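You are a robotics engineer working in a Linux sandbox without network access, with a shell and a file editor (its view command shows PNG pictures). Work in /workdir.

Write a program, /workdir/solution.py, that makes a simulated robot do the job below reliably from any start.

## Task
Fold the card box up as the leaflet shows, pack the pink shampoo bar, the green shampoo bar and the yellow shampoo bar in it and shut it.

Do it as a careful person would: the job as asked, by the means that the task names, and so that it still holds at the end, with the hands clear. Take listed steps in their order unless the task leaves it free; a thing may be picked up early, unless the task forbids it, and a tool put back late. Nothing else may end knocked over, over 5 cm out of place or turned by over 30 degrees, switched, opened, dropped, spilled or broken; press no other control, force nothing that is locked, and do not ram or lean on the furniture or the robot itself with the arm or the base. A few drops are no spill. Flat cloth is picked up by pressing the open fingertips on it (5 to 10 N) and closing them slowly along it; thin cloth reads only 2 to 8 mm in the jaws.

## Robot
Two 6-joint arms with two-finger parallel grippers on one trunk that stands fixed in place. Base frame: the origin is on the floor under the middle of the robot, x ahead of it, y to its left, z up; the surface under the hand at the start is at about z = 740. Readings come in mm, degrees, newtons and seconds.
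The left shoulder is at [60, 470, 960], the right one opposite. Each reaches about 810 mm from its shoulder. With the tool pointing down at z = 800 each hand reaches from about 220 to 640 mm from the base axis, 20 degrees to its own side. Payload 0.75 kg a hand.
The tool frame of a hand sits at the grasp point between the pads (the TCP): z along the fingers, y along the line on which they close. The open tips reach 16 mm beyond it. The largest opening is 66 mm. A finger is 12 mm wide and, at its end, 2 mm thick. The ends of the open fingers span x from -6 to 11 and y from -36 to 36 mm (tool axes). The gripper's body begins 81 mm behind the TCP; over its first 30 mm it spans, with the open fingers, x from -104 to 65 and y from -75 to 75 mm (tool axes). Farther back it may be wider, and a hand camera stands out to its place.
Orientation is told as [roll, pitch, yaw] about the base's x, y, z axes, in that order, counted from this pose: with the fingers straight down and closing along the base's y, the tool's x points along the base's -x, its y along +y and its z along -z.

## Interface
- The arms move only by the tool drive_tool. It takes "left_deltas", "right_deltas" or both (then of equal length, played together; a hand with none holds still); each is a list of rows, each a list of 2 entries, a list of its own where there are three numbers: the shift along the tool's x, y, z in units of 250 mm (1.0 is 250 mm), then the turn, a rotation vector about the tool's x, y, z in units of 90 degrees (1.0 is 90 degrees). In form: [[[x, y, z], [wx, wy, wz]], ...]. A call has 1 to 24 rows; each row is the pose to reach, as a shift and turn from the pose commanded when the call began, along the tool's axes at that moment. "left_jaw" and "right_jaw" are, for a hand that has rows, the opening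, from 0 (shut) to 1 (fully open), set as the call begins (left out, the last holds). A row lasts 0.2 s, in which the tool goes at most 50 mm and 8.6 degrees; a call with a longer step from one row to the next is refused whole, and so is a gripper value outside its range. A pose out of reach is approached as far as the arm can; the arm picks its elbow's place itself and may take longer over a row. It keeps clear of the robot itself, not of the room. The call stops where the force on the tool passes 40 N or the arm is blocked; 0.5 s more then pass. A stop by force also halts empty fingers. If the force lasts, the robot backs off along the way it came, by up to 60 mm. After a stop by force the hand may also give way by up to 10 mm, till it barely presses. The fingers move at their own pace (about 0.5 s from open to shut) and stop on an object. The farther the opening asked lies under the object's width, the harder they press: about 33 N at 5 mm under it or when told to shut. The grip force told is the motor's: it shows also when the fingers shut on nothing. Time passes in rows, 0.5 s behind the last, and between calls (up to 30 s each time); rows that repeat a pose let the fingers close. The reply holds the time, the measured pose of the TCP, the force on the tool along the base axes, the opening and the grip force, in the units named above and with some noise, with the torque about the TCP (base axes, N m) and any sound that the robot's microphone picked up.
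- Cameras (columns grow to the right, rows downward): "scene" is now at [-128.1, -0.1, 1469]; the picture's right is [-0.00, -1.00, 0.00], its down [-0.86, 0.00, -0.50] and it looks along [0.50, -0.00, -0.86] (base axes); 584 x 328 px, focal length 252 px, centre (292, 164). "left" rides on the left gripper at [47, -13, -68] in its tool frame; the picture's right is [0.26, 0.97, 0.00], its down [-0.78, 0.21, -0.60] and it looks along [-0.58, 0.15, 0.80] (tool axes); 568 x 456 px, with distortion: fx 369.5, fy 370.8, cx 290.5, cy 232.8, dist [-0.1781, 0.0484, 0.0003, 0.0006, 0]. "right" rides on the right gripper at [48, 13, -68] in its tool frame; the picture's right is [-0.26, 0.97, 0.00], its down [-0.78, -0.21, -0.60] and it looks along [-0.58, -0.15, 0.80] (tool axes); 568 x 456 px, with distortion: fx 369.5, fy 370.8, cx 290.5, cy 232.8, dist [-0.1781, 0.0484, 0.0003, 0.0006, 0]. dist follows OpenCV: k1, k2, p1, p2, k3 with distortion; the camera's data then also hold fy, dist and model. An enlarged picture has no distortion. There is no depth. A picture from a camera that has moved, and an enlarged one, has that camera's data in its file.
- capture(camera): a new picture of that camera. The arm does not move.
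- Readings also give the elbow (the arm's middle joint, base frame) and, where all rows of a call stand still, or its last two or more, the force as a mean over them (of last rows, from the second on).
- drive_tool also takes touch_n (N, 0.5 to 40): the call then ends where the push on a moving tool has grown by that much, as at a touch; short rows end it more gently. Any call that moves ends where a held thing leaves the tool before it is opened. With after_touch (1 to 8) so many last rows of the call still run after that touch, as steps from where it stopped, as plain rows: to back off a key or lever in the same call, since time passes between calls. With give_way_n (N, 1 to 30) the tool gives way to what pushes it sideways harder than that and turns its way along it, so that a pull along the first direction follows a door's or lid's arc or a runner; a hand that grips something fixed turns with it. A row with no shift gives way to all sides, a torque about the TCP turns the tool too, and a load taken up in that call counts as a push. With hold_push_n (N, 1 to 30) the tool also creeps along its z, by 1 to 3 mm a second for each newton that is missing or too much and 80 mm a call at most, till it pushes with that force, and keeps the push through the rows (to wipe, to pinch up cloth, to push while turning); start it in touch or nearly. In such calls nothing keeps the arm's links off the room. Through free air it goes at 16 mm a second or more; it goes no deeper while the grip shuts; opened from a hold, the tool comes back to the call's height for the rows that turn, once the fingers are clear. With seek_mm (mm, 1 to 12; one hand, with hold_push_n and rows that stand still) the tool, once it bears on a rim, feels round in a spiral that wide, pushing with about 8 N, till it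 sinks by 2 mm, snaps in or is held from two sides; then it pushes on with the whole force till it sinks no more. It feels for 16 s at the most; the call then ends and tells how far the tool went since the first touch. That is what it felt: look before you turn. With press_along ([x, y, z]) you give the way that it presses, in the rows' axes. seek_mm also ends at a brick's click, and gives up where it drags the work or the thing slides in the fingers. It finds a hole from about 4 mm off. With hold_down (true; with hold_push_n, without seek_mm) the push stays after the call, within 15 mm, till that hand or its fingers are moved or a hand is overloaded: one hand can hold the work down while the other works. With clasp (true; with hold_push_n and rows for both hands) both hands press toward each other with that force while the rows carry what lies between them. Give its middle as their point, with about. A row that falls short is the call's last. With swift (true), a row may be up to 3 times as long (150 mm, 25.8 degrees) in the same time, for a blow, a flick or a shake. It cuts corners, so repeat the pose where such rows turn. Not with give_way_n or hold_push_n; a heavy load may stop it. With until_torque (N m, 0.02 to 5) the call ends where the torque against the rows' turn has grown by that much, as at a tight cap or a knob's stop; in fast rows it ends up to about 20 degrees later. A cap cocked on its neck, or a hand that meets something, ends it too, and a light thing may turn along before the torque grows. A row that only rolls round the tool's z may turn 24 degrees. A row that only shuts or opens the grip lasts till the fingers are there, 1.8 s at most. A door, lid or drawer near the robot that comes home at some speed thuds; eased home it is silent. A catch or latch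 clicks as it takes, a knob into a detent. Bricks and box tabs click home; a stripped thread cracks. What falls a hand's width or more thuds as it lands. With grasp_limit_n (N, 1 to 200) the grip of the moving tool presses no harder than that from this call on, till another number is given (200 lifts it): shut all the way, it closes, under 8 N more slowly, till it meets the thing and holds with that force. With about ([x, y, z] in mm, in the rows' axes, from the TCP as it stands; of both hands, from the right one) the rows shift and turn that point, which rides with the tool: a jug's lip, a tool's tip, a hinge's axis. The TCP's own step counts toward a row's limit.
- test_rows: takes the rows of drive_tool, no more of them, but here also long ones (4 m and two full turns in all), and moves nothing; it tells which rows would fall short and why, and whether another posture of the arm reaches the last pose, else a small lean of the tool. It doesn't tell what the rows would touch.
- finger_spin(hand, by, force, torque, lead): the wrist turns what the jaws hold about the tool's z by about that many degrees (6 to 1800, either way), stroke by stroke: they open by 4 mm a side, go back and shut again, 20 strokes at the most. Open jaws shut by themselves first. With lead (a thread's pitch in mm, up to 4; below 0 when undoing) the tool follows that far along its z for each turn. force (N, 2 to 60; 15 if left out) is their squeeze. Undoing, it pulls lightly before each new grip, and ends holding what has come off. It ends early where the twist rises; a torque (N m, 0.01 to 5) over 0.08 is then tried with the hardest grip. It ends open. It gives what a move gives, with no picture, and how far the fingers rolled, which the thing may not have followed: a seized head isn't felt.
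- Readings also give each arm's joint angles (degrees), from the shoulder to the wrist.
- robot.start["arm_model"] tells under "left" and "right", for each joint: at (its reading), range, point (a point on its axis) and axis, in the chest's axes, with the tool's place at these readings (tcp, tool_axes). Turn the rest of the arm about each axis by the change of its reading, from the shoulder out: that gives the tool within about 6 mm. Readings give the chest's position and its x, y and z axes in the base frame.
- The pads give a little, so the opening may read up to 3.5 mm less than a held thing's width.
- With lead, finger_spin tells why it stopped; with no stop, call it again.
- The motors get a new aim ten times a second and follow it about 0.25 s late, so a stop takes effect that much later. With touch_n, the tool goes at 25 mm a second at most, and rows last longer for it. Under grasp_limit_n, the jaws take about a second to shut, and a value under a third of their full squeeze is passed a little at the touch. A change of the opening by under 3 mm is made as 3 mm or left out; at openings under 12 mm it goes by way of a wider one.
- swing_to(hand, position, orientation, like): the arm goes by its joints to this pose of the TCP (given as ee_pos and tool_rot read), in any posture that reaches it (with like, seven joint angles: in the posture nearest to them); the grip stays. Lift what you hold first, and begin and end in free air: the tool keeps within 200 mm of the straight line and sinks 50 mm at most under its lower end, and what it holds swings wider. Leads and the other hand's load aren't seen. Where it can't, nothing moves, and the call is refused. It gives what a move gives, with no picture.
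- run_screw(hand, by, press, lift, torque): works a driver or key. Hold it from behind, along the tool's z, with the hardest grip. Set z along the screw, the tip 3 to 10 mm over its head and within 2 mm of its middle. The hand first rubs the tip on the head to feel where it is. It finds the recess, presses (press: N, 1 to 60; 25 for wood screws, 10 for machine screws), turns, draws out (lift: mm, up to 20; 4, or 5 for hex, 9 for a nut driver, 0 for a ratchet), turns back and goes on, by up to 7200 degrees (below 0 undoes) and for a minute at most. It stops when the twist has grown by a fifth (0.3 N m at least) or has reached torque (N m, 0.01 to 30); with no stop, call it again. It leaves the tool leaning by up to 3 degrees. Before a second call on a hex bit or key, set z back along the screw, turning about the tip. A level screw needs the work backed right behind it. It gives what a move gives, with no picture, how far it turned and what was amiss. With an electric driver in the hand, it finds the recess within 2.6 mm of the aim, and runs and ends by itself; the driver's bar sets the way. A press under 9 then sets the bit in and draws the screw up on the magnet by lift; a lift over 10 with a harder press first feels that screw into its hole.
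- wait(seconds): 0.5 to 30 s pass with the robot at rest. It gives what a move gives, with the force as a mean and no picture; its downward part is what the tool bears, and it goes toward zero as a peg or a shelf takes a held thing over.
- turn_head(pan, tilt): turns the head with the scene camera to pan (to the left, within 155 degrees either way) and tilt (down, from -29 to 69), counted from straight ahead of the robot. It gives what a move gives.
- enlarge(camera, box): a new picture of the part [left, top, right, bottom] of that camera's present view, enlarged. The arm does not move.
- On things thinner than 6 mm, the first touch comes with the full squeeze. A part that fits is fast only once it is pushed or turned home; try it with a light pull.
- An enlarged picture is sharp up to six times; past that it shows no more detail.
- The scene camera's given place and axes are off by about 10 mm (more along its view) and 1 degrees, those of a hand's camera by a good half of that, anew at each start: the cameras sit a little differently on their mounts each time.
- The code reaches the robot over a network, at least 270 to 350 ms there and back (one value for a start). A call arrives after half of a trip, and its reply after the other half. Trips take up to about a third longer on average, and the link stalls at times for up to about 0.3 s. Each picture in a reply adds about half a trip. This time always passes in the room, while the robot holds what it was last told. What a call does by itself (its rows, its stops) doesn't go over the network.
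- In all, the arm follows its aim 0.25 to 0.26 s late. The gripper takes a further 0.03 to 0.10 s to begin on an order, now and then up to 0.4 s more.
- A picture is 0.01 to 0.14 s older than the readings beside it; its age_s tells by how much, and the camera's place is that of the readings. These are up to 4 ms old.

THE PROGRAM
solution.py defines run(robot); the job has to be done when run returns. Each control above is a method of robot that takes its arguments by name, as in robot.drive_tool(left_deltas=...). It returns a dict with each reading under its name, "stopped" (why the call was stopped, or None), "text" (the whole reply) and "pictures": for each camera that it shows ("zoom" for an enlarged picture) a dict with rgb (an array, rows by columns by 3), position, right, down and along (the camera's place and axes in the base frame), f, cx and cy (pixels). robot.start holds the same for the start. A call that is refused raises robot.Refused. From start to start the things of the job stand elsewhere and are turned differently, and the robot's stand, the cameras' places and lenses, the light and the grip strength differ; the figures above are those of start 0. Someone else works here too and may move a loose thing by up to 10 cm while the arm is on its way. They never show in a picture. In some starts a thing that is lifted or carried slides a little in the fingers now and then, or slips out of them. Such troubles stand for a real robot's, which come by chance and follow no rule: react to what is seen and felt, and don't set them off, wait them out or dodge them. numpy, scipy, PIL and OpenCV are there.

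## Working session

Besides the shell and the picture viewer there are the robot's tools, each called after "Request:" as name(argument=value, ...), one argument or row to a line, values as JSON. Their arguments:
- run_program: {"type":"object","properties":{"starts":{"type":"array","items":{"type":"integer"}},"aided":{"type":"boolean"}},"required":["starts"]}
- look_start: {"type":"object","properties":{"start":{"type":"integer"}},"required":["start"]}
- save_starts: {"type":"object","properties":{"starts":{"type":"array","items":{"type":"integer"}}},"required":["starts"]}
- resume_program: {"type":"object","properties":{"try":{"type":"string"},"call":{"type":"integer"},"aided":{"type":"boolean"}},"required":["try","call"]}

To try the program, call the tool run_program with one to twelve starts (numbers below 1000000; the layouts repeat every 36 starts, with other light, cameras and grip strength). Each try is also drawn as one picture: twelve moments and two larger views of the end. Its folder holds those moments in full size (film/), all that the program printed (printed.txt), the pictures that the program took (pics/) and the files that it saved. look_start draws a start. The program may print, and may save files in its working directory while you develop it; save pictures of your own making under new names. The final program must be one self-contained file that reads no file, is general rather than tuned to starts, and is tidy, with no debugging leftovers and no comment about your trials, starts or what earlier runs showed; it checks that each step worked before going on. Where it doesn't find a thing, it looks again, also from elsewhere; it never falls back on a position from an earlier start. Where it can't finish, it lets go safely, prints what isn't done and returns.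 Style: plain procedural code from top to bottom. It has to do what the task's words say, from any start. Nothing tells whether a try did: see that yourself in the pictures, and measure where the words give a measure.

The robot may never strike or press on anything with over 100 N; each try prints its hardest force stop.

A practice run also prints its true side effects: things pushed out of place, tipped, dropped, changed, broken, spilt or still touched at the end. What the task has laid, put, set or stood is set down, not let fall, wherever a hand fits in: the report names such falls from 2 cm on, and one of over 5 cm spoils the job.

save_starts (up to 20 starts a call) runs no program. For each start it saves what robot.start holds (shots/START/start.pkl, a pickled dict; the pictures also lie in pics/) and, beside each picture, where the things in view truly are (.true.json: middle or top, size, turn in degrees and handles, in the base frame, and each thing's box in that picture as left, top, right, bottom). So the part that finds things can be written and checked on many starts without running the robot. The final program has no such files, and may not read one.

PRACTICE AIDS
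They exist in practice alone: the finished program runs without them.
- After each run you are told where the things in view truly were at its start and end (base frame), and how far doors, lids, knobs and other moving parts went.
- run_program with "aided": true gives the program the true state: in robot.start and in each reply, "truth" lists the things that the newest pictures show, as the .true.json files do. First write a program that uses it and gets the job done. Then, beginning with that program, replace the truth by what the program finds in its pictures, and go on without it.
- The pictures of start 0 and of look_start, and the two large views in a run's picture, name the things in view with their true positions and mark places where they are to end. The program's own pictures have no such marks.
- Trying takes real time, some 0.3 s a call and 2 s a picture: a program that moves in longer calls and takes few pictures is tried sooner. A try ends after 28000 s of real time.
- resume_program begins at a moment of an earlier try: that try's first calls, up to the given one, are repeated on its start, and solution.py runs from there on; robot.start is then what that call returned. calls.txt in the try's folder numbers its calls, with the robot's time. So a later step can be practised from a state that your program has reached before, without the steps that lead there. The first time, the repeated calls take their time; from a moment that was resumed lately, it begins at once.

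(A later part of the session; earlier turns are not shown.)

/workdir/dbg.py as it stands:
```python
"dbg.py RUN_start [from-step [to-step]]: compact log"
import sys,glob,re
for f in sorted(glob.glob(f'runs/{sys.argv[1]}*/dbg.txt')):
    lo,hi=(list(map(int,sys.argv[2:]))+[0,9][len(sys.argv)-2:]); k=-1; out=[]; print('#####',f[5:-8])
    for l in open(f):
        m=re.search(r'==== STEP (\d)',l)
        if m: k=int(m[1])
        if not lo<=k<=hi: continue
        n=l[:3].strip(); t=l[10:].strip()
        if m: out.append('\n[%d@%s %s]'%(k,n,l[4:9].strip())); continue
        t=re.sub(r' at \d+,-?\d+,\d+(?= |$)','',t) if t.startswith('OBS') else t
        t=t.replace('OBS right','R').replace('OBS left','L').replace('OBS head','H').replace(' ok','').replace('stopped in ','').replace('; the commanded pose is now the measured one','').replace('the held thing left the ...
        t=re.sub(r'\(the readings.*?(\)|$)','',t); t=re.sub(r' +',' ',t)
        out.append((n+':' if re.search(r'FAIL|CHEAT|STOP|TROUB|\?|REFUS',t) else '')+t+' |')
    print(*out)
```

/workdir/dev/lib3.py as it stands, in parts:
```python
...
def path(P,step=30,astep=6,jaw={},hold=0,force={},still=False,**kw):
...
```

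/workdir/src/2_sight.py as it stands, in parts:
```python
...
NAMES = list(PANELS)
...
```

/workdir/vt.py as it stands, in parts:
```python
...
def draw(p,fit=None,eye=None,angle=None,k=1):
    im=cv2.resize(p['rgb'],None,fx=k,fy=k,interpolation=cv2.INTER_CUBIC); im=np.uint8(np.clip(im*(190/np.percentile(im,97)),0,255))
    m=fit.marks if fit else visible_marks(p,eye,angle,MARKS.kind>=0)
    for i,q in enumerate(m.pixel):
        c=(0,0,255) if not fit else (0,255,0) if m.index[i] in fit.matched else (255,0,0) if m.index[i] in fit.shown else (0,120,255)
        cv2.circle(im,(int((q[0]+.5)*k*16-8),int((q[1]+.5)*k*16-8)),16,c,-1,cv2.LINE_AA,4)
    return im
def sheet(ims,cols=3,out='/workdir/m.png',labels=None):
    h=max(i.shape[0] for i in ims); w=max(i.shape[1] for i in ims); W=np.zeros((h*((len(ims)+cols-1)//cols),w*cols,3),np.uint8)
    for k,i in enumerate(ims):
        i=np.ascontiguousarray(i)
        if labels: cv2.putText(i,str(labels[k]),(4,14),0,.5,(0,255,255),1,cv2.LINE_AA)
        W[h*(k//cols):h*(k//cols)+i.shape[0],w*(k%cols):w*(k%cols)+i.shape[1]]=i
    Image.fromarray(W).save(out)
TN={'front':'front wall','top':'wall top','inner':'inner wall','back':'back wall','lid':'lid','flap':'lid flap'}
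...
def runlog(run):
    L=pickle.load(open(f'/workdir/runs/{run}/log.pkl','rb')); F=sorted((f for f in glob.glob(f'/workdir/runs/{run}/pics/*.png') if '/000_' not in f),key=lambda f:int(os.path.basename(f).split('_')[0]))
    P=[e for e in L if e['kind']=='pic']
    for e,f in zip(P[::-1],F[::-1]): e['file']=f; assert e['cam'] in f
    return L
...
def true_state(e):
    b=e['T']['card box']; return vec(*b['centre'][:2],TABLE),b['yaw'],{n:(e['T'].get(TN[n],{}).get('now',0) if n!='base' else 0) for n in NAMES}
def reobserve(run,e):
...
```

```bash
cd /workdir && cat > v1.py <<'EOF'
"v1.py RUN:n ..: repeat observations (true angles for the sure creases) and draw the fits"
from vt import *
ims=[]; lab=[]
for a in sys.argv[1:]:
    r,n=a.split(':'); run=os.path.basename(glob.glob(f'runs/{r}*')[0]); e=[e for e in runlog(run) if e['kind']=='pic' and e['n']==int(n)][0]
    if 'card box' in e['T']:
        st=e['state']['box']; ang=true_state(e)[2]
        st['angle'].update({n:ang[n] for n in NAMES[1:] if TN[n] in e['fresh'] and not any(n in o for o in st['unsure'])})
    q,ok,fits=reobserve(run,e); f=fits[-1]
    ims.append(draw(q,f) if f else q['rgb']); lab.append('%s %s q%.2f'%(a,ok,f.quality if f else 0))
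sheet(ims,3,labels=lab)
EOF
python3 v1.py 083_start12:482 083_start12:552 083_start15:304 083_start22:446 083_start22:656 083_start22:755; python3 dbg.py 083_start22 5 8 | sed 's/BAR head [a-z]* at[^|]*| //g' | cut -c1-2500
```

```text
##### 083_start22

[5@382 839s] H -9 -1 0.2 | > carry 180 [ 380. -120. 740.] | R -5 1 0.4 | R -6 3 1.1 w- 2/4 | 419:R -5 4 0.8 w- 16/24? | 422:H -9 -1 0.0 w- 25/24? | 424:R -7 1 0.6 w- 25/24? | 426:R -8 1 0.3 F 102/89 w- -2/nan? b- 87/91 CHEATF | 428:R -7 -0 0.0 s- 85/89 w- 33/24? f- 85/90 b- 87/91 | 433:R -7 4 0.5 s+ 96/89 w- 33/24 b- 87/91 CHEATs+ CHEATw- | 446:R -6 6 0.5 w- 64/58? b- 87/91 | 448:H -9 -1 -0.2 w- 54/58? | 450:R -8 2 0.1 w- 24/58? | 452:R -8 1 0.2 F 102/89 w- 8/nan? b- 86/91 CHEATF | 454:R FAIL -8 1 0.2 w- 8/58? f- 85/90 b- 86/91 | 458:R FAIL -8 1 0.2 w- 8/58 b- 86/91 CHEATw- | 465:STOP row 2 (right hand): left | R -5 -0 0.8 w- 95/95 b- 86/91 | H -8 -1 0.4 | > carry 180 [ 380. -130. 740.] | R -6 -1 -0.0 | 493:STOP row 2 (right hand): force at 47 N  | 493:TROUBLE the right hand was stopped: row 2 (right hand): force at 47 N ['fold_lid_edges:1376', 'fold_up:1149', 'stroke:1093', 'feel_level:1079', 'go:269', 'drive:1778', 'drive:265'] | > let_go | 
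[5@500 1084s] H -8 -0 0.1 w+ -1/1 | > carry 180 [ 380. -130. 740.] | R -7 4 0.5 s- 95/89 | 523:R -7 5 0.6 w+ 22/23? s- 96/89 CHEATs- | H -9 -0 0.5 w+ 18/23 | 527:R -7 5 0.6 w+ 18/23 s- 96/89 CHEATs- | 540:R -7 5 0.8 w+ 63/57 s- 96/89 CHEATs- | 558:R -7 5 0.1 w+ 100/95 s- 96/89 w- 99/95 CHEATs- | R -9 -1 0.1 | R -7 1 0.4 P 3/1 | 588:R -6 1 0.4 P 15/23? w- 100/95 | 590:H -10 0 0.2 P 5/23? | 592:R -8 1 0.2 P -2/23? | 594:R -9 1 0.4 F 101/89 P 19/nan? b- 86/91 CHEATF | 596:R FAIL -9 1 0.4 P 19/23? f- 82/90 b- 86/91 CHEATf- | 600:R -7 2 0.4 P 19/23 w- 99/95 b- 80/91 CHEATb- | 612:R -6 1 0.4 P 38/48? w- 100/95 | 614:H -10 -0 0.3 P 42/48 CHEATP | R -7 1 0.4 w- 99/95 | 
[6@616 1318s] H -10 0 0.2 | > carry 180 [340. -60. 740.] | R -7 -1 0.6 P 43/48 | > pin_front | L -9 -0 0.8 P 43/48 | H -9 -1 0.5 B 34/34 L 4/2 P 46/50 w- 101/95 | 
[7@648 1398s] H -9 -1 0.7 w- 100/95 b- 87/91 | L -4 -4 1.0 | > take_bar yellow 57 | BAR left yellow at 409,288,748 e1.1 off [5. 2. 0.] 1 tilt 0 | BAR left yellow at 409,289,748 e0.8 off [5. 3. 0.] 2 tilt 0 | > place_bar yellow 57 0 | BAR left yellow | BAR head yellow | BAR left yellow at 283,-61,743 e2.2 off [7. 1. 0.] 1 tilt 0 | H -9 -1 0.7 w- 100/95 b- 86/91 | H -9 -1 0.7 w- 100/95 | L -5 -4 1.3 B 30/34 | > take_bar green 0 | BAR left green at 426,201,748 e0.9 off [5. 2. 0.] 1 tilt 0 | BAR left green at 426,201,748 e0.8 off [5. 3. 0.] 1 tilt 0 | > place_bar green 0 4 | BAR left green at 336,-60,770 e2.2 off [ 3. 2. -3.] 0 tilt 1 | H -9 -1 0.7 w- 100/95 b- 87/91 | H -9 -1 0.7 B 30/34 L 7/2 w- 100/95 b- 87/91 | L -5 -4 1.2 B 30/34 L 7/2 | > take_bar pink -57 | BAR left pink at 449,110,748 e0.7 off [ 9. -0. 0.] 1 tilt 0 | BAR left pink at 446,113,748 e0.6 off [7. 2. 0.] 2 tilt 0 | > place_bar pink -57 24 | BAR left pink at 393,-57,773 e0.8 off [ 7. 3. -1.]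 1 tilt 0 | 729:H -9 -1 0.7 B 28/34 L 8/2 CHEATL | 
[8@729 1538s] 730:H -9 -1 0.7 B 29/34 L 8/2 b- 87/91 CHEATL | > pin_front | L -8 -0 1.1 | 746:STOP row 1 (right hand): force at 41 N  | 746:TROUBLE the right hand was stopped: row 1 (right hand): force at 41 N ['shut_lid:1677', 'go:269', 'drive:1778', 'drive:265'] | > let_go | 
[8@754 1588s] H -9 6 1.1 B 49/48 L 29/27 P 59/57 | > pin_front | 757:L -10 1 1.2 T 82/95 I 97/84 CHEATT CHEATI | H -9 2 0.8 B 89/87 L 93/nan P 85/nan | END F 89 T 95 I 84 B 87 L 95 P 84 s+ 90 w+ 94 f+ 90 b+ 91 s- 90 w- 94 f- 90 b- 89 |
```

View /workdir/m.png

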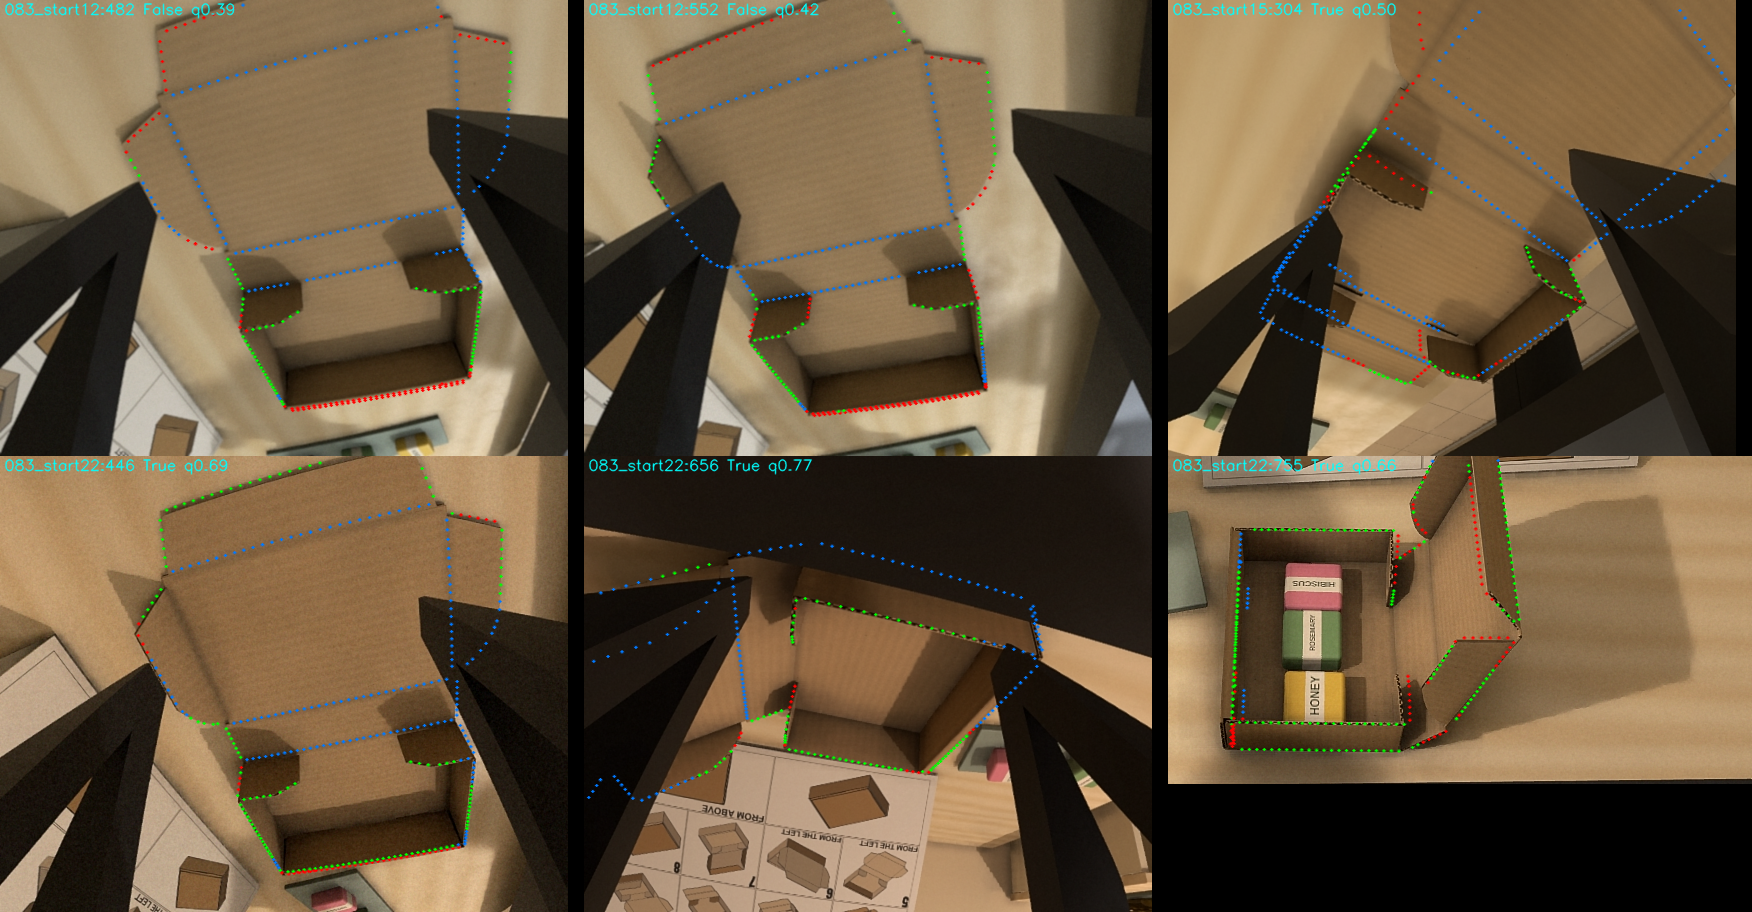

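```bash
cd /workdir && python3 mv.py 083_start22 487 493 w+ box; python3 mv.py 083_start22 731 746 B L P box;  python3 mv.py 083_start15 192 196 s+ box; python3 mv.py 083_start15 385 406 F T I s+ s- f+ f- box
```

```text
488 r stroke:1092      tip  105  196  68.7 err   0   0 -2.4 w 65.8 f  0 w+ 1 box 6 1 0 t0
489 r feel_level:1072  tip  108  194   6.2 err   3  -2 -4.0 w 65.8 f  0 w+ 1 box 6 1 0 t0
490 r feel_level:1073  tip  107  193   4.2 err   2  -3  0.0 w 64.8 f  0 w+ 1 box 5 1 0 t0
491 r feel_level:1075  tip  108  193   2.5 err   2  -3 -0.4 w 65.8 f  0 w+ 1 box 5 1 0 t0
492 r feel_level:1079  tip  107  193   2.1 err   2  -3  0.3 w 64.8 f  0 w+ 1 box 5 1 0 t0
731 l glance:851       tip  123  -93 158.1 err   1  -1 -4.9 w 66.1 f  0 B 34 L nan P 50 box 9 1 -1 t0
733 l pin_front:1393   tip   -2  -68 110.5 err  -2  -3 -2.7 w  9.1 f  0 B 34 L nan P nan box 8 0 -1 t0
734 l pin_front:1396   tip   -2  -68  55.9 err  -2  -3 -2.3 w  9.1 f  0 B 34 L nan P nan box 8 0 -1 t0
735 l pin_front:1397   tip   -3  -67  52.0 err  -3  -2  0.8 w  7.7 f  0 B 34 L nan P nan box 8 0 -1 t0
736 l pin_front:1396   tip   -0  -62  59.2 err  -0   1  0.9 w  9.1 f  0 B 34 L nan P nan box 8 0 -1 t0
737 l pin_front:1397   tip   -1  -62  51.3 err  -1   1 -0.0 w  7.7 f  0 B 34 L nan P nan box 8 -1 -1 t0
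738 l pin_front:1396   tip    1  -66  56.9 err   1   1 -1.3 w  9.1 f  0 B 34 L nan P nan box 9 -5 -0 t0
739 l pin_front:1397   tip    1  -66  50.9 err   1   1 -0.3 w  7.7 f  0 B 34 L nan P nan box 9 -5 -0 t0
740 r shut_lid:1668    tip   -2  271 198.7 err  -2   1 -2.5 w 66.1 f  0 B 34 L nan P 50 box 9 -5 -0 t0
741 r shut_lid:1669    tip   -0  192  75.9 err  -0   2 -1.4 w 66.1 f  0 B nan L 5 P 57 box 9 -5 -0 t0
742 r shut_lid:1670    tip   -1  -11 136.8 err  -1  -4  1.2 w 65.8 f  0 B nan L 39 P 57 box 9 -5 -0 t0
743 r shut_lid:1672    tip    1   16 110.6 err   1  -2 -1.3 w  0.0 f 24 B 90 L 40 P 56 box 9 -5 -0 t0
744 r shut_lid:1673    tip   -1    2  88.1 err  -1   1  3.8 w  0.0 f 24 B 91 L 58 P 54 box 8 -6 -1 t0
745 l shut_lid:1675    tip   -4  -71  46.2 err  -4  -5 -4.0 w  3.8 f  0 B 91 L 52 P 82 box 4 -10 -0 t0
193 r glance:851       tip   56  120 161.3 err  -3  -1  3.2 w 65.9 f  0 s+ 81 box 1 5 0 t0
195 r stroke:1098      tip   81   -3  75.3 err  -3  -3  4.9 w 40.0 f  0 s+ 81 box -1 4 0 t0
385 r lean_on:980      tip  -15   40  74.8 err   0   0 -0.2 w  0.0 f 17 F 0 T 68 I 1 s+ 82 f+ 88 s- 86 f- 87 box 0 5 -1 t0
386 r lean_on:981      tip  -15   41  10.5 err  -0   1 -0.5 w  0.0 f 16 F 0 T 68 I nan s+ 82 f+ 88 s- 86 f- 87 box 0 5 -1 t0
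387 r lean_on:982      tip  -16   41   4.9 err  -1   1  1.9 w  0.0 f 17 F 0 T 68 I nan s+ 82 f+ 88 s- 86 f- 87 box -1 4 -1 t0
388 l glance:851       tip  137 -121 168.3 err   1   1 -1.4 w 65.9 f  0 F 0 T 68 I nan s+ 82 f+ 88 s- 86 f- 87 box -1 4 -1 t0
390 l stand_front:1289 tip   15 -149  80.7 err  -0   0  0.6 w 34.0 f  0 F 0 T 68 I 1 s+ 82 f+ 88 s- 86 f- 87 box 1 -7 -1 t0
391 l stand_front:1290 tip   14 -127  23.9 err  -1  -1  0.2 w 34.0 f  0 F 0 T 68 I 1 s+ 82 f+ 88 s- 86 f- 87 box 1 -7 -1 t0
392 l stand_front:1291 tip   13 -131  20.8 err  -2  -5 -2.8 w  2.7 f 21 F -0 T 78 I -5 s+ 82 f+ 88 s- 86 f- 87 box 1 -7 -1 t0
393 l stand_front:1292 tip   12 -104  58.6 err  -3  -3  1.4 w  2.2 f 21 F 55 T 47 I -4 s+ 82 f+ 88 s- 86 f- 87 box 1 -7 -1 t0
394 l stand_front:1294 tip   12 -123  40.8 err  -3  -6  0.1 w  2.2 f 21 F 25 T 64 I -3 s+ 82 f+ 88 s- 86 f- 87 box 1 -7 -1 t0
395 l stand_front:1295 tip   12 -121  40.5 err  -3  -4 -0.2 w 65.9 f  0 F 24 T 64 I -1 s+ 82 f+ 88 s- 86 f- 87 box 1 -7 -1 t0
396 l stand_front:1300 tip   13  -84  25.0 err  -2  -3 -0.2 w 65.9 f  0 F 25 T 64 I -1 s+ 82 f+ 88 s- 86 f- 87 box 1 -7 -1 t0
397 l stand_front:1302 tip   13  -55  51.3 err  -2  -8 -3.4 w 65.9 f  0 F 92 T 63 I -1 s+ 82 f+ 102 s- 86 f- 116 box 1 -7 -1 t0
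398 l stand_front:1309 tip   13  -54  51.7 err  -2  -6 -3.0 w 66.2 f  0 F 92 T 63 I -1 s+ 82 f+ 103 s- 86 f- 121 box -0 -6 0 t0
399 l stand_front:1309 tip   13  -53  51.7 err  -2  -6 -3.0 w 65.9 f  0 F 92 T 63 I -1 s+ 82 f+ 103 s- 86 f- 121 box -0 -6 0 t0
400 l stand_front:1309 tip   13  -53  51.8 err  -2  -6 -2.9 w 65.9 f  1 F 92 T 63 I -1 s+ 82 f+ 103 s- 86 f- 121 box -0 -5 0 t0
401 l roll_over:1316   tip   14  -53  56.8 err  -1  -1 -2.4 w 65.9 f  0 F 96 T 63 I -1 s+ 80 f+ 141 s- 77 f- 126 box -0 -3 1 t0
402 l roll_over:1317   tip   15  -52  58.1 err   0   5  5.5 w 48.9 f  2 F 104 T 63 I -1 s+ 69 f+ 149 s- 69 f- 150 box -0 -2 1 t0
403 l roll_over:1322   tip   20  -48  48.6 err   5   6  5.3 w 44.6 f  2 F 106 T 63 I -1 s+ 66 f+ 149 s- 66 f- 149 box -0 -2 1 t0
404 l roll_over:1322   tip   19  -47  43.4 err   4   6  5.1 w 41.3 f  2 F 107 T 64 I -0 s+ 64 f+ 150 s- 65 f- 150 box -0 -2 1 t0
405 l roll_over:1322   tip   19  -53  28.1 err   4   1 -5.2 w 38.6 f  1 F 106 T 95 I 3 s+ 64 f+ 166 s- 65 f- 167 box -0 -2 1 t0
406 l roll_over:1324   tip   21  -56  11.9 err   6  -2 -14.7 w 38.9 f  1 F 106 T 120 I 6 s+ 64 f+ 171 s- 67 f- 171 box -0 -2 1 t0
```

```bash
cd /workdir; wc -l src/*.py; cat src/1_arm.py
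```

```text
  308 src/1_arm.py
  348 src/2_sight.py
  236 src/3_look.py
  349 src/4_fold.py
  219 src/5_front.py
  193 src/6_pack.py
   98 src/7_run.py
   94 src/dev.py
   13 src/x1.py
 1858 total
"""Fold the card box as its leaflet shows, pack the three shampoo bars in it and shut it.

Lengths are in mm, angles in degrees and forces in newtons.  A pose is (position, rotation matrix).
The box frame lies in the middle of the base on the table: u runs along the front wall, v toward
the lid and z up.
"""
import itertools
import warnings
from types import SimpleNamespace

import cv2
import numpy as np
from scipy.optimize import least_squares
from scipy.spatial.transform import Rotation


class Trouble(Exception):
    """A step did not go as planned."""


# ---------------------------------------------------------------- vectors and rotations

UP = np.array([0., 0., 1.])
DOWN = np.diag([-1., 1., -1.])
HALF_TURN = np.diag([-1., -1., 1.])
TABLE = 740.


def vec(*values):
    return np.array(values, float)


def unit(v):
    return np.asarray(v, float) / np.linalg.norm(v)


def sin(a):
    return np.sin(np.radians(a))


def cos(a):
    return np.cos(np.radians(a))


def heading(d):
    return np.degrees(np.arctan2(d[1], d[0]))


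def wrap(a):
    return (a + 180) % 360 - 180


def rot(w):
    """Matrix of a rotation vector."""
    return cv2.Rodrigues(np.radians(np.asarray(w, float)))[0]


def rotvec(R):
    return np.degrees(Rotation.from_matrix(R).as_rotvec())


def axes(z, y):
    """Tool axes with the fingers along z, closing as nearly along y as can be."""
    z = unit(z)
    y = unit(y - z * (y @ z))
    return np.column_stack([np.cross(y, z), y, z])


def between(a, b, step, turn):
    """Evenly spaced poses that lead from a to b."""
    w = rotvec(b[1] @ a[1].T)
    n = int(np.ceil(max(np.linalg.norm(b[0] - a[0]) / step, np.linalg.norm(w) / turn, 1e-6)))
    return [(a[0] + (b[0] - a[0]) * k / n, rot(w * k / n) @ a[1]) for k in range(1, n + 1)]


# ---------------------------------------------------------------- arm model

HANDS = ('left', 'right')
SIGN = {'left': 1, 'right': -1}
SHOULDER = {hand: vec(60, 470 * SIGN[hand], 960) for hand in HANDS}
JOINT_LOW = vec(-175, -104, 2, -175, -105, -175)
JOINT_HIGH = vec(175, 70, 178, 175, 126, 175)
FRICTION = vec(.22, .75, .55, .25, .22, .3)
STIFFNESS = vec(80, 200, 240, 55, 110, 20)
LAST_LINK = np.array([[0, 0, 1.], [0, 1, 0], [-1, 0, 0]])
TIP = 16.
OPEN = 66.


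def forward(hand, q):
    """Pose of the TCP, and a point on each joint's axis with its direction."""
    s = SIGN[hand]
    joint_axes = np.array([[0, 0, -s], [0, 1, 0], [0, 1, 0], [-s, 0, 0], [0, 1, 0], [-s, 0, 0]])
    links = [SHOULDER[hand], (0, 0, 0), (59.55, 0, 300), (0, 0, 0), (300, 0, 0), (0, 0, 0)]
    p, R, points, directions = np.zeros(3), np.eye(3), [], []
    for link, axis, angle in zip(links, joint_axes, q - vec(0, 0, 90, 0, 0, 0)):
        p = p + R @ link
        points.append(p)
        directions.append(R @ axis)
        R = R @ rot(axis * angle)
    return p + R[:, 0] * 199.7, R @ LAST_LINK, np.array(points), np.array(directions)


def inverse(hand, p, R):
    """Joint angles with the wrist bent down, or None where the arm is too short."""
    s = SIGN[hand]
    wrist = p - R[:, 2] * 199.7 - SHOULDER[hand]
    upper, d = np.hypot(59.55, 300), np.linalg.norm(wrist)
    if not 60 < d < upper + 299.5:
        return None
    swing, rise = heading(wrist), np.degrees(np.arcsin(wrist[2] / d))
    high = rise + np.degrees(np.arccos((upper ** 2 + d * d - 9e4) / (2 * upper * d)))
    low = rise - np.degrees(np.arccos((9e4 + d * d - upper ** 2) / (600 * d)))
    rest = (rot(UP * swing) @ rot((0, -low, 0))).T @ R @ LAST_LINK.T
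    a, b, c = Rotation.from_matrix(rest).as_euler('XYX', degrees=True)
    return vec(-s * swing, 78.773 - high, 11.227 + high - low, -s * a, b, -s * c)


def nearest_joints(hand, p, R, q):
    """Joint angles for a pose, found from a posture close to it."""
    for _ in range(25):
        at, facing, points, directions = forward(hand, q)
        error = np.r_[p - at, 200 * np.radians(rotvec(R @ facing.T))]
        if np.abs(error).max() < .02:
            break
        J = np.vstack([np.cross(directions, at - points).T, 200 * directions.T])
        q = q + np.degrees(np.linalg.solve(J.T @ J + 25 * np.eye(6), J.T @ error))
    return q


def leeway(hand, p, R):
    """Degrees left to the nearest joint limit; below zero where the pose is out of reach."""
    q = inverse(hand, p, R)
    if q is None:
        return -99.
    return min((q - arms[hand].offset - JOINT_LOW).min(), (JOINT_HIGH + arms[hand].offset - q).min())


def comfortable(hand, p, R):
    """Whether a pose is well within reach, with a bent wrist and the gripper clear of the robot's plate."""
    q = inverse(hand, p, R)
    body = p + np.array([(0, 75, -96), (0, -75, -96), (65, 0, -81), (-65, 0, -81)]) @ R.T
    return (q is not None and np.all((q > JOINT_LOW + 3)[:5] & (q < JOINT_HIGH - 3)[:5]) and q[4] > 13
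            and np.all((body[:, 0] > 188) | (body[:, 2] > 880)))


def lead(hand, q, way, push):
    """How far the soft joints' command must lead them: for weight, friction and a push of the tips."""
    p, R, points, directions = forward(hand, q)

    def torque(at, force):
        return np.cross(directions, (at - points) / 1000) @ force

    elbow, wrist, gripper = (torque(at, -9.81 * UP) for at in (points[2], points[4], p - R @ (15, 0, 110)))
    sag = (vec(0, .144, 0, 0, 0, 0) * elbow + vec(0, .072, .09, 0, 0, 0) * wrist
           + vec(0, .104, .13, .585, .052, 0) * gripper)
    return FRICTION * way - sag + np.degrees(torque(p + TIP * R[:, 2], push) / STIFFNESS)


# ---------------------------------------------------------------- readings and motion

rig = SimpleNamespace(robot=None, reading={}, clicks=0, scene=None, scene_pose=None)
arms = {hand: SimpleNamespace(offset=np.zeros(6), mount=np.zeros(6), sent=None, aim=None, q=None,
                              way=np.zeros(6)) for hand in HANDS}
NO_PUSH = np.zeros(3)


def call(control, **arguments):
    """Use one of the robot's controls and keep what it reads."""
    try:
        reply = getattr(rig.robot, control)(**arguments)
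    except rig.robot.Refused as refusal:
        raise Trouble(f'{control} was refused: {refusal}') from None
    rig.reading.update(reply)
    rig.clicks += sum(line.count('click') for line in reply['text'].splitlines() if 'heard' in line)
    return reply


def read_pose(hand):
    turned = Rotation.from_euler('xyz', rig.reading[hand + '_tool_rot'], degrees=True)
    return vec(*rig.reading[hand + '_ee_pos']), turned.as_matrix() @ DOWN


def read_joints(hand):
    return nearest_joints(hand, *read_pose(hand), np.delete(rig.reading[hand + '_joint angles'], 2))


def pose(hand):
    """Where the TCP truly is, after calibration."""
    return forward(hand, read_joints(hand) + arms[hand].offset)[:2]


def width(hand):
    return rig.reading[hand + '_width']


def fingertip(hand, side=0):
    p, R = pose(hand)
    return p + R @ (0, side * width(hand) / 2, TIP)


def tips_at(point, R, side=0, opening=0):
    """The pose that puts one fingertip (side 1 or -1), or the middle between both, on a point."""
    return point - R @ (0, side * opening / 2, TIP), R


def restart(hand, sent):
    """Go on from where the hand is now."""
    arm = arms[hand]
    arm.sent, arm.aim, arm.q, arm.way = sent, pose(hand), read_joints(hand) + arm.offset, np.zeros(6)


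def settle(hand):
    """Send a known pose, since rows count from the last one sent.  Only for a hand in free air."""
    p, R = read_pose(hand)
    p = p + 15 * UP
    angles = Rotation.from_matrix(R @ DOWN).as_euler('xyz', degrees=True)
    call('swing_to', hand=hand, position=p.tolist(), orientation=angles.tolist())
    restart(hand, (p, R))


def plan_rows(hand, path, push, step, turn, still):
    """The commands that lead the true TCP along a path, each with the state that it leaves."""
    arm = arms[hand]
    sent, aim, q, way, rows = arm.sent, arm.aim, arm.q, arm.way, []
    for point in path:
        for aim in between(aim, point, step, turn):
            if leeway(hand, *aim) <= 0:
                raise Trouble(f'the {hand} hand does not reach {aim[0].round()}')
            goal = inverse(hand, *aim)
            if goal[4] < 12 or abs(goal[3] - q[3]) > 60:
                goal = nearest_joints(hand, *aim, q)
            way = way / 2 if still else np.clip(way + (goal - q) * 4, -1, 1)
            q = goal
            ahead = lead(hand, q, way, point[2] if len(point) > 2 else push)
            for sent in between(sent, forward(hand, q - arm.offset + ahead), 48, 8.4):
                rows.append((sent, aim, q, way))
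    return rows


def drive(hand, path, jaw=None, push=NO_PUSH, hold=0, step=30, turn=6, still=False, **options):
    """Move through poses; a third entry of a pose, or push, is the force that the tips exert."""
    arm = arms[hand]
    rows = plan_rows(hand, path, push, step, turn, still)
    rows += rows[-1:] * hold
    if jaw is not None:
        options[hand + '_jaw'] = float(np.clip(jaw / OPEN, 0, 1))
    while rows:
        p, R = arm.sent
        options[hand + '_deltas'] = [[((sent[0] - p) @ R / 250).tolist(), (rotvec(R.T @ sent[1]) / 90).tolist()]
                                     for sent, *_ in rows[:24]]
        reply = call('drive_tool', **options)
        stopped = reply['stopped'] or next((key for key in reply if 'out of reach' in key), None)
        if not stopped:
            arm.sent, arm.aim, arm.q, arm.way = rows[:24][-1]
            rows = rows[24:]
        elif 'left the tool' in stopped:
            # Sprung card that eases in the jaws ends a call as a lost load would; the path goes on.
            done = max(1, int(stopped.split('row ')[1].split()[0]) - 1)
            last, (p, R) = rows[done - 1], read_pose(hand)
            arm.sent = (p + 2 * UP, R)
            rows = [(sent, *last[1:]) for sent in between(arm.sent, last[0], 48, 8.4)] + rows[done:]
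        else:
            restart(hand, read_pose(hand))
            raise Trouble(f'the {hand} hand was stopped: {stopped}')


def go(hand, goal, **options):
    drive(hand, [goal], **options)


def grip(hand, opening, rows=3, **options):
    go(hand, arms[hand].aim, jaw=opening, hold=rows - 1, **options)


def rise(hand, by):
    go(hand, (pose(hand)[0] + by * UP, arms[hand].aim[1]))


def press(hand, goal, force):
    """Land on something and build the push up gently."""
    p, R = goal
    ramp = [(p, R, -UP * f) for f in np.linspace(0, force, 6)[1:]]
    drive(hand, [(p + 1.5 * UP, R)] + ramp, hold=1, still=True)


def travel(hand, goal, **options):
    """A long move by the joints that never sinks under its lower end."""
    if leeway(hand, *goal) <= 0:
        raise Trouble(f'the {hand} hand does not reach {goal[0].round()}')
    start, end = arms[hand].q, inverse(hand, *goal)
    poses = [forward(hand, q)[:2] for q in np.linspace(start, end, int(np.abs(end - start).max() / 3) + 2)]
    floor = min(poses[0][0][2], goal[0][2])
    poses = [(vec(p[0], p[1], max(p[2], floor)), R) for p, R in poses]
    path = poses[:1]
    for here, ahead in zip(poses[1:], poses[2:]):
        if len(between(path[-1], ahead, 38, 7.2)) > 1:
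            path.append(here)
    drive(hand, path[1:] + poses[-1:], step=40, turn=7.5, **options)


def park(hand):
    """Wait high in front of the shoulder, clear of the other hand and of the head's view."""
    place = SHOULDER[hand] + (250, 0, 70)
    if arms[hand].aim[0][2] < TABLE + 150:
        travel(hand, forward(hand, arms[hand].q - vec(0, 14, 0, 0, 0, 0))[:2])
    if np.linalg.norm(arms[hand].aim[0] - place) > 1:
        travel(hand, (place, DOWN), jaw=OPEN, grasp_limit_n=200)
```

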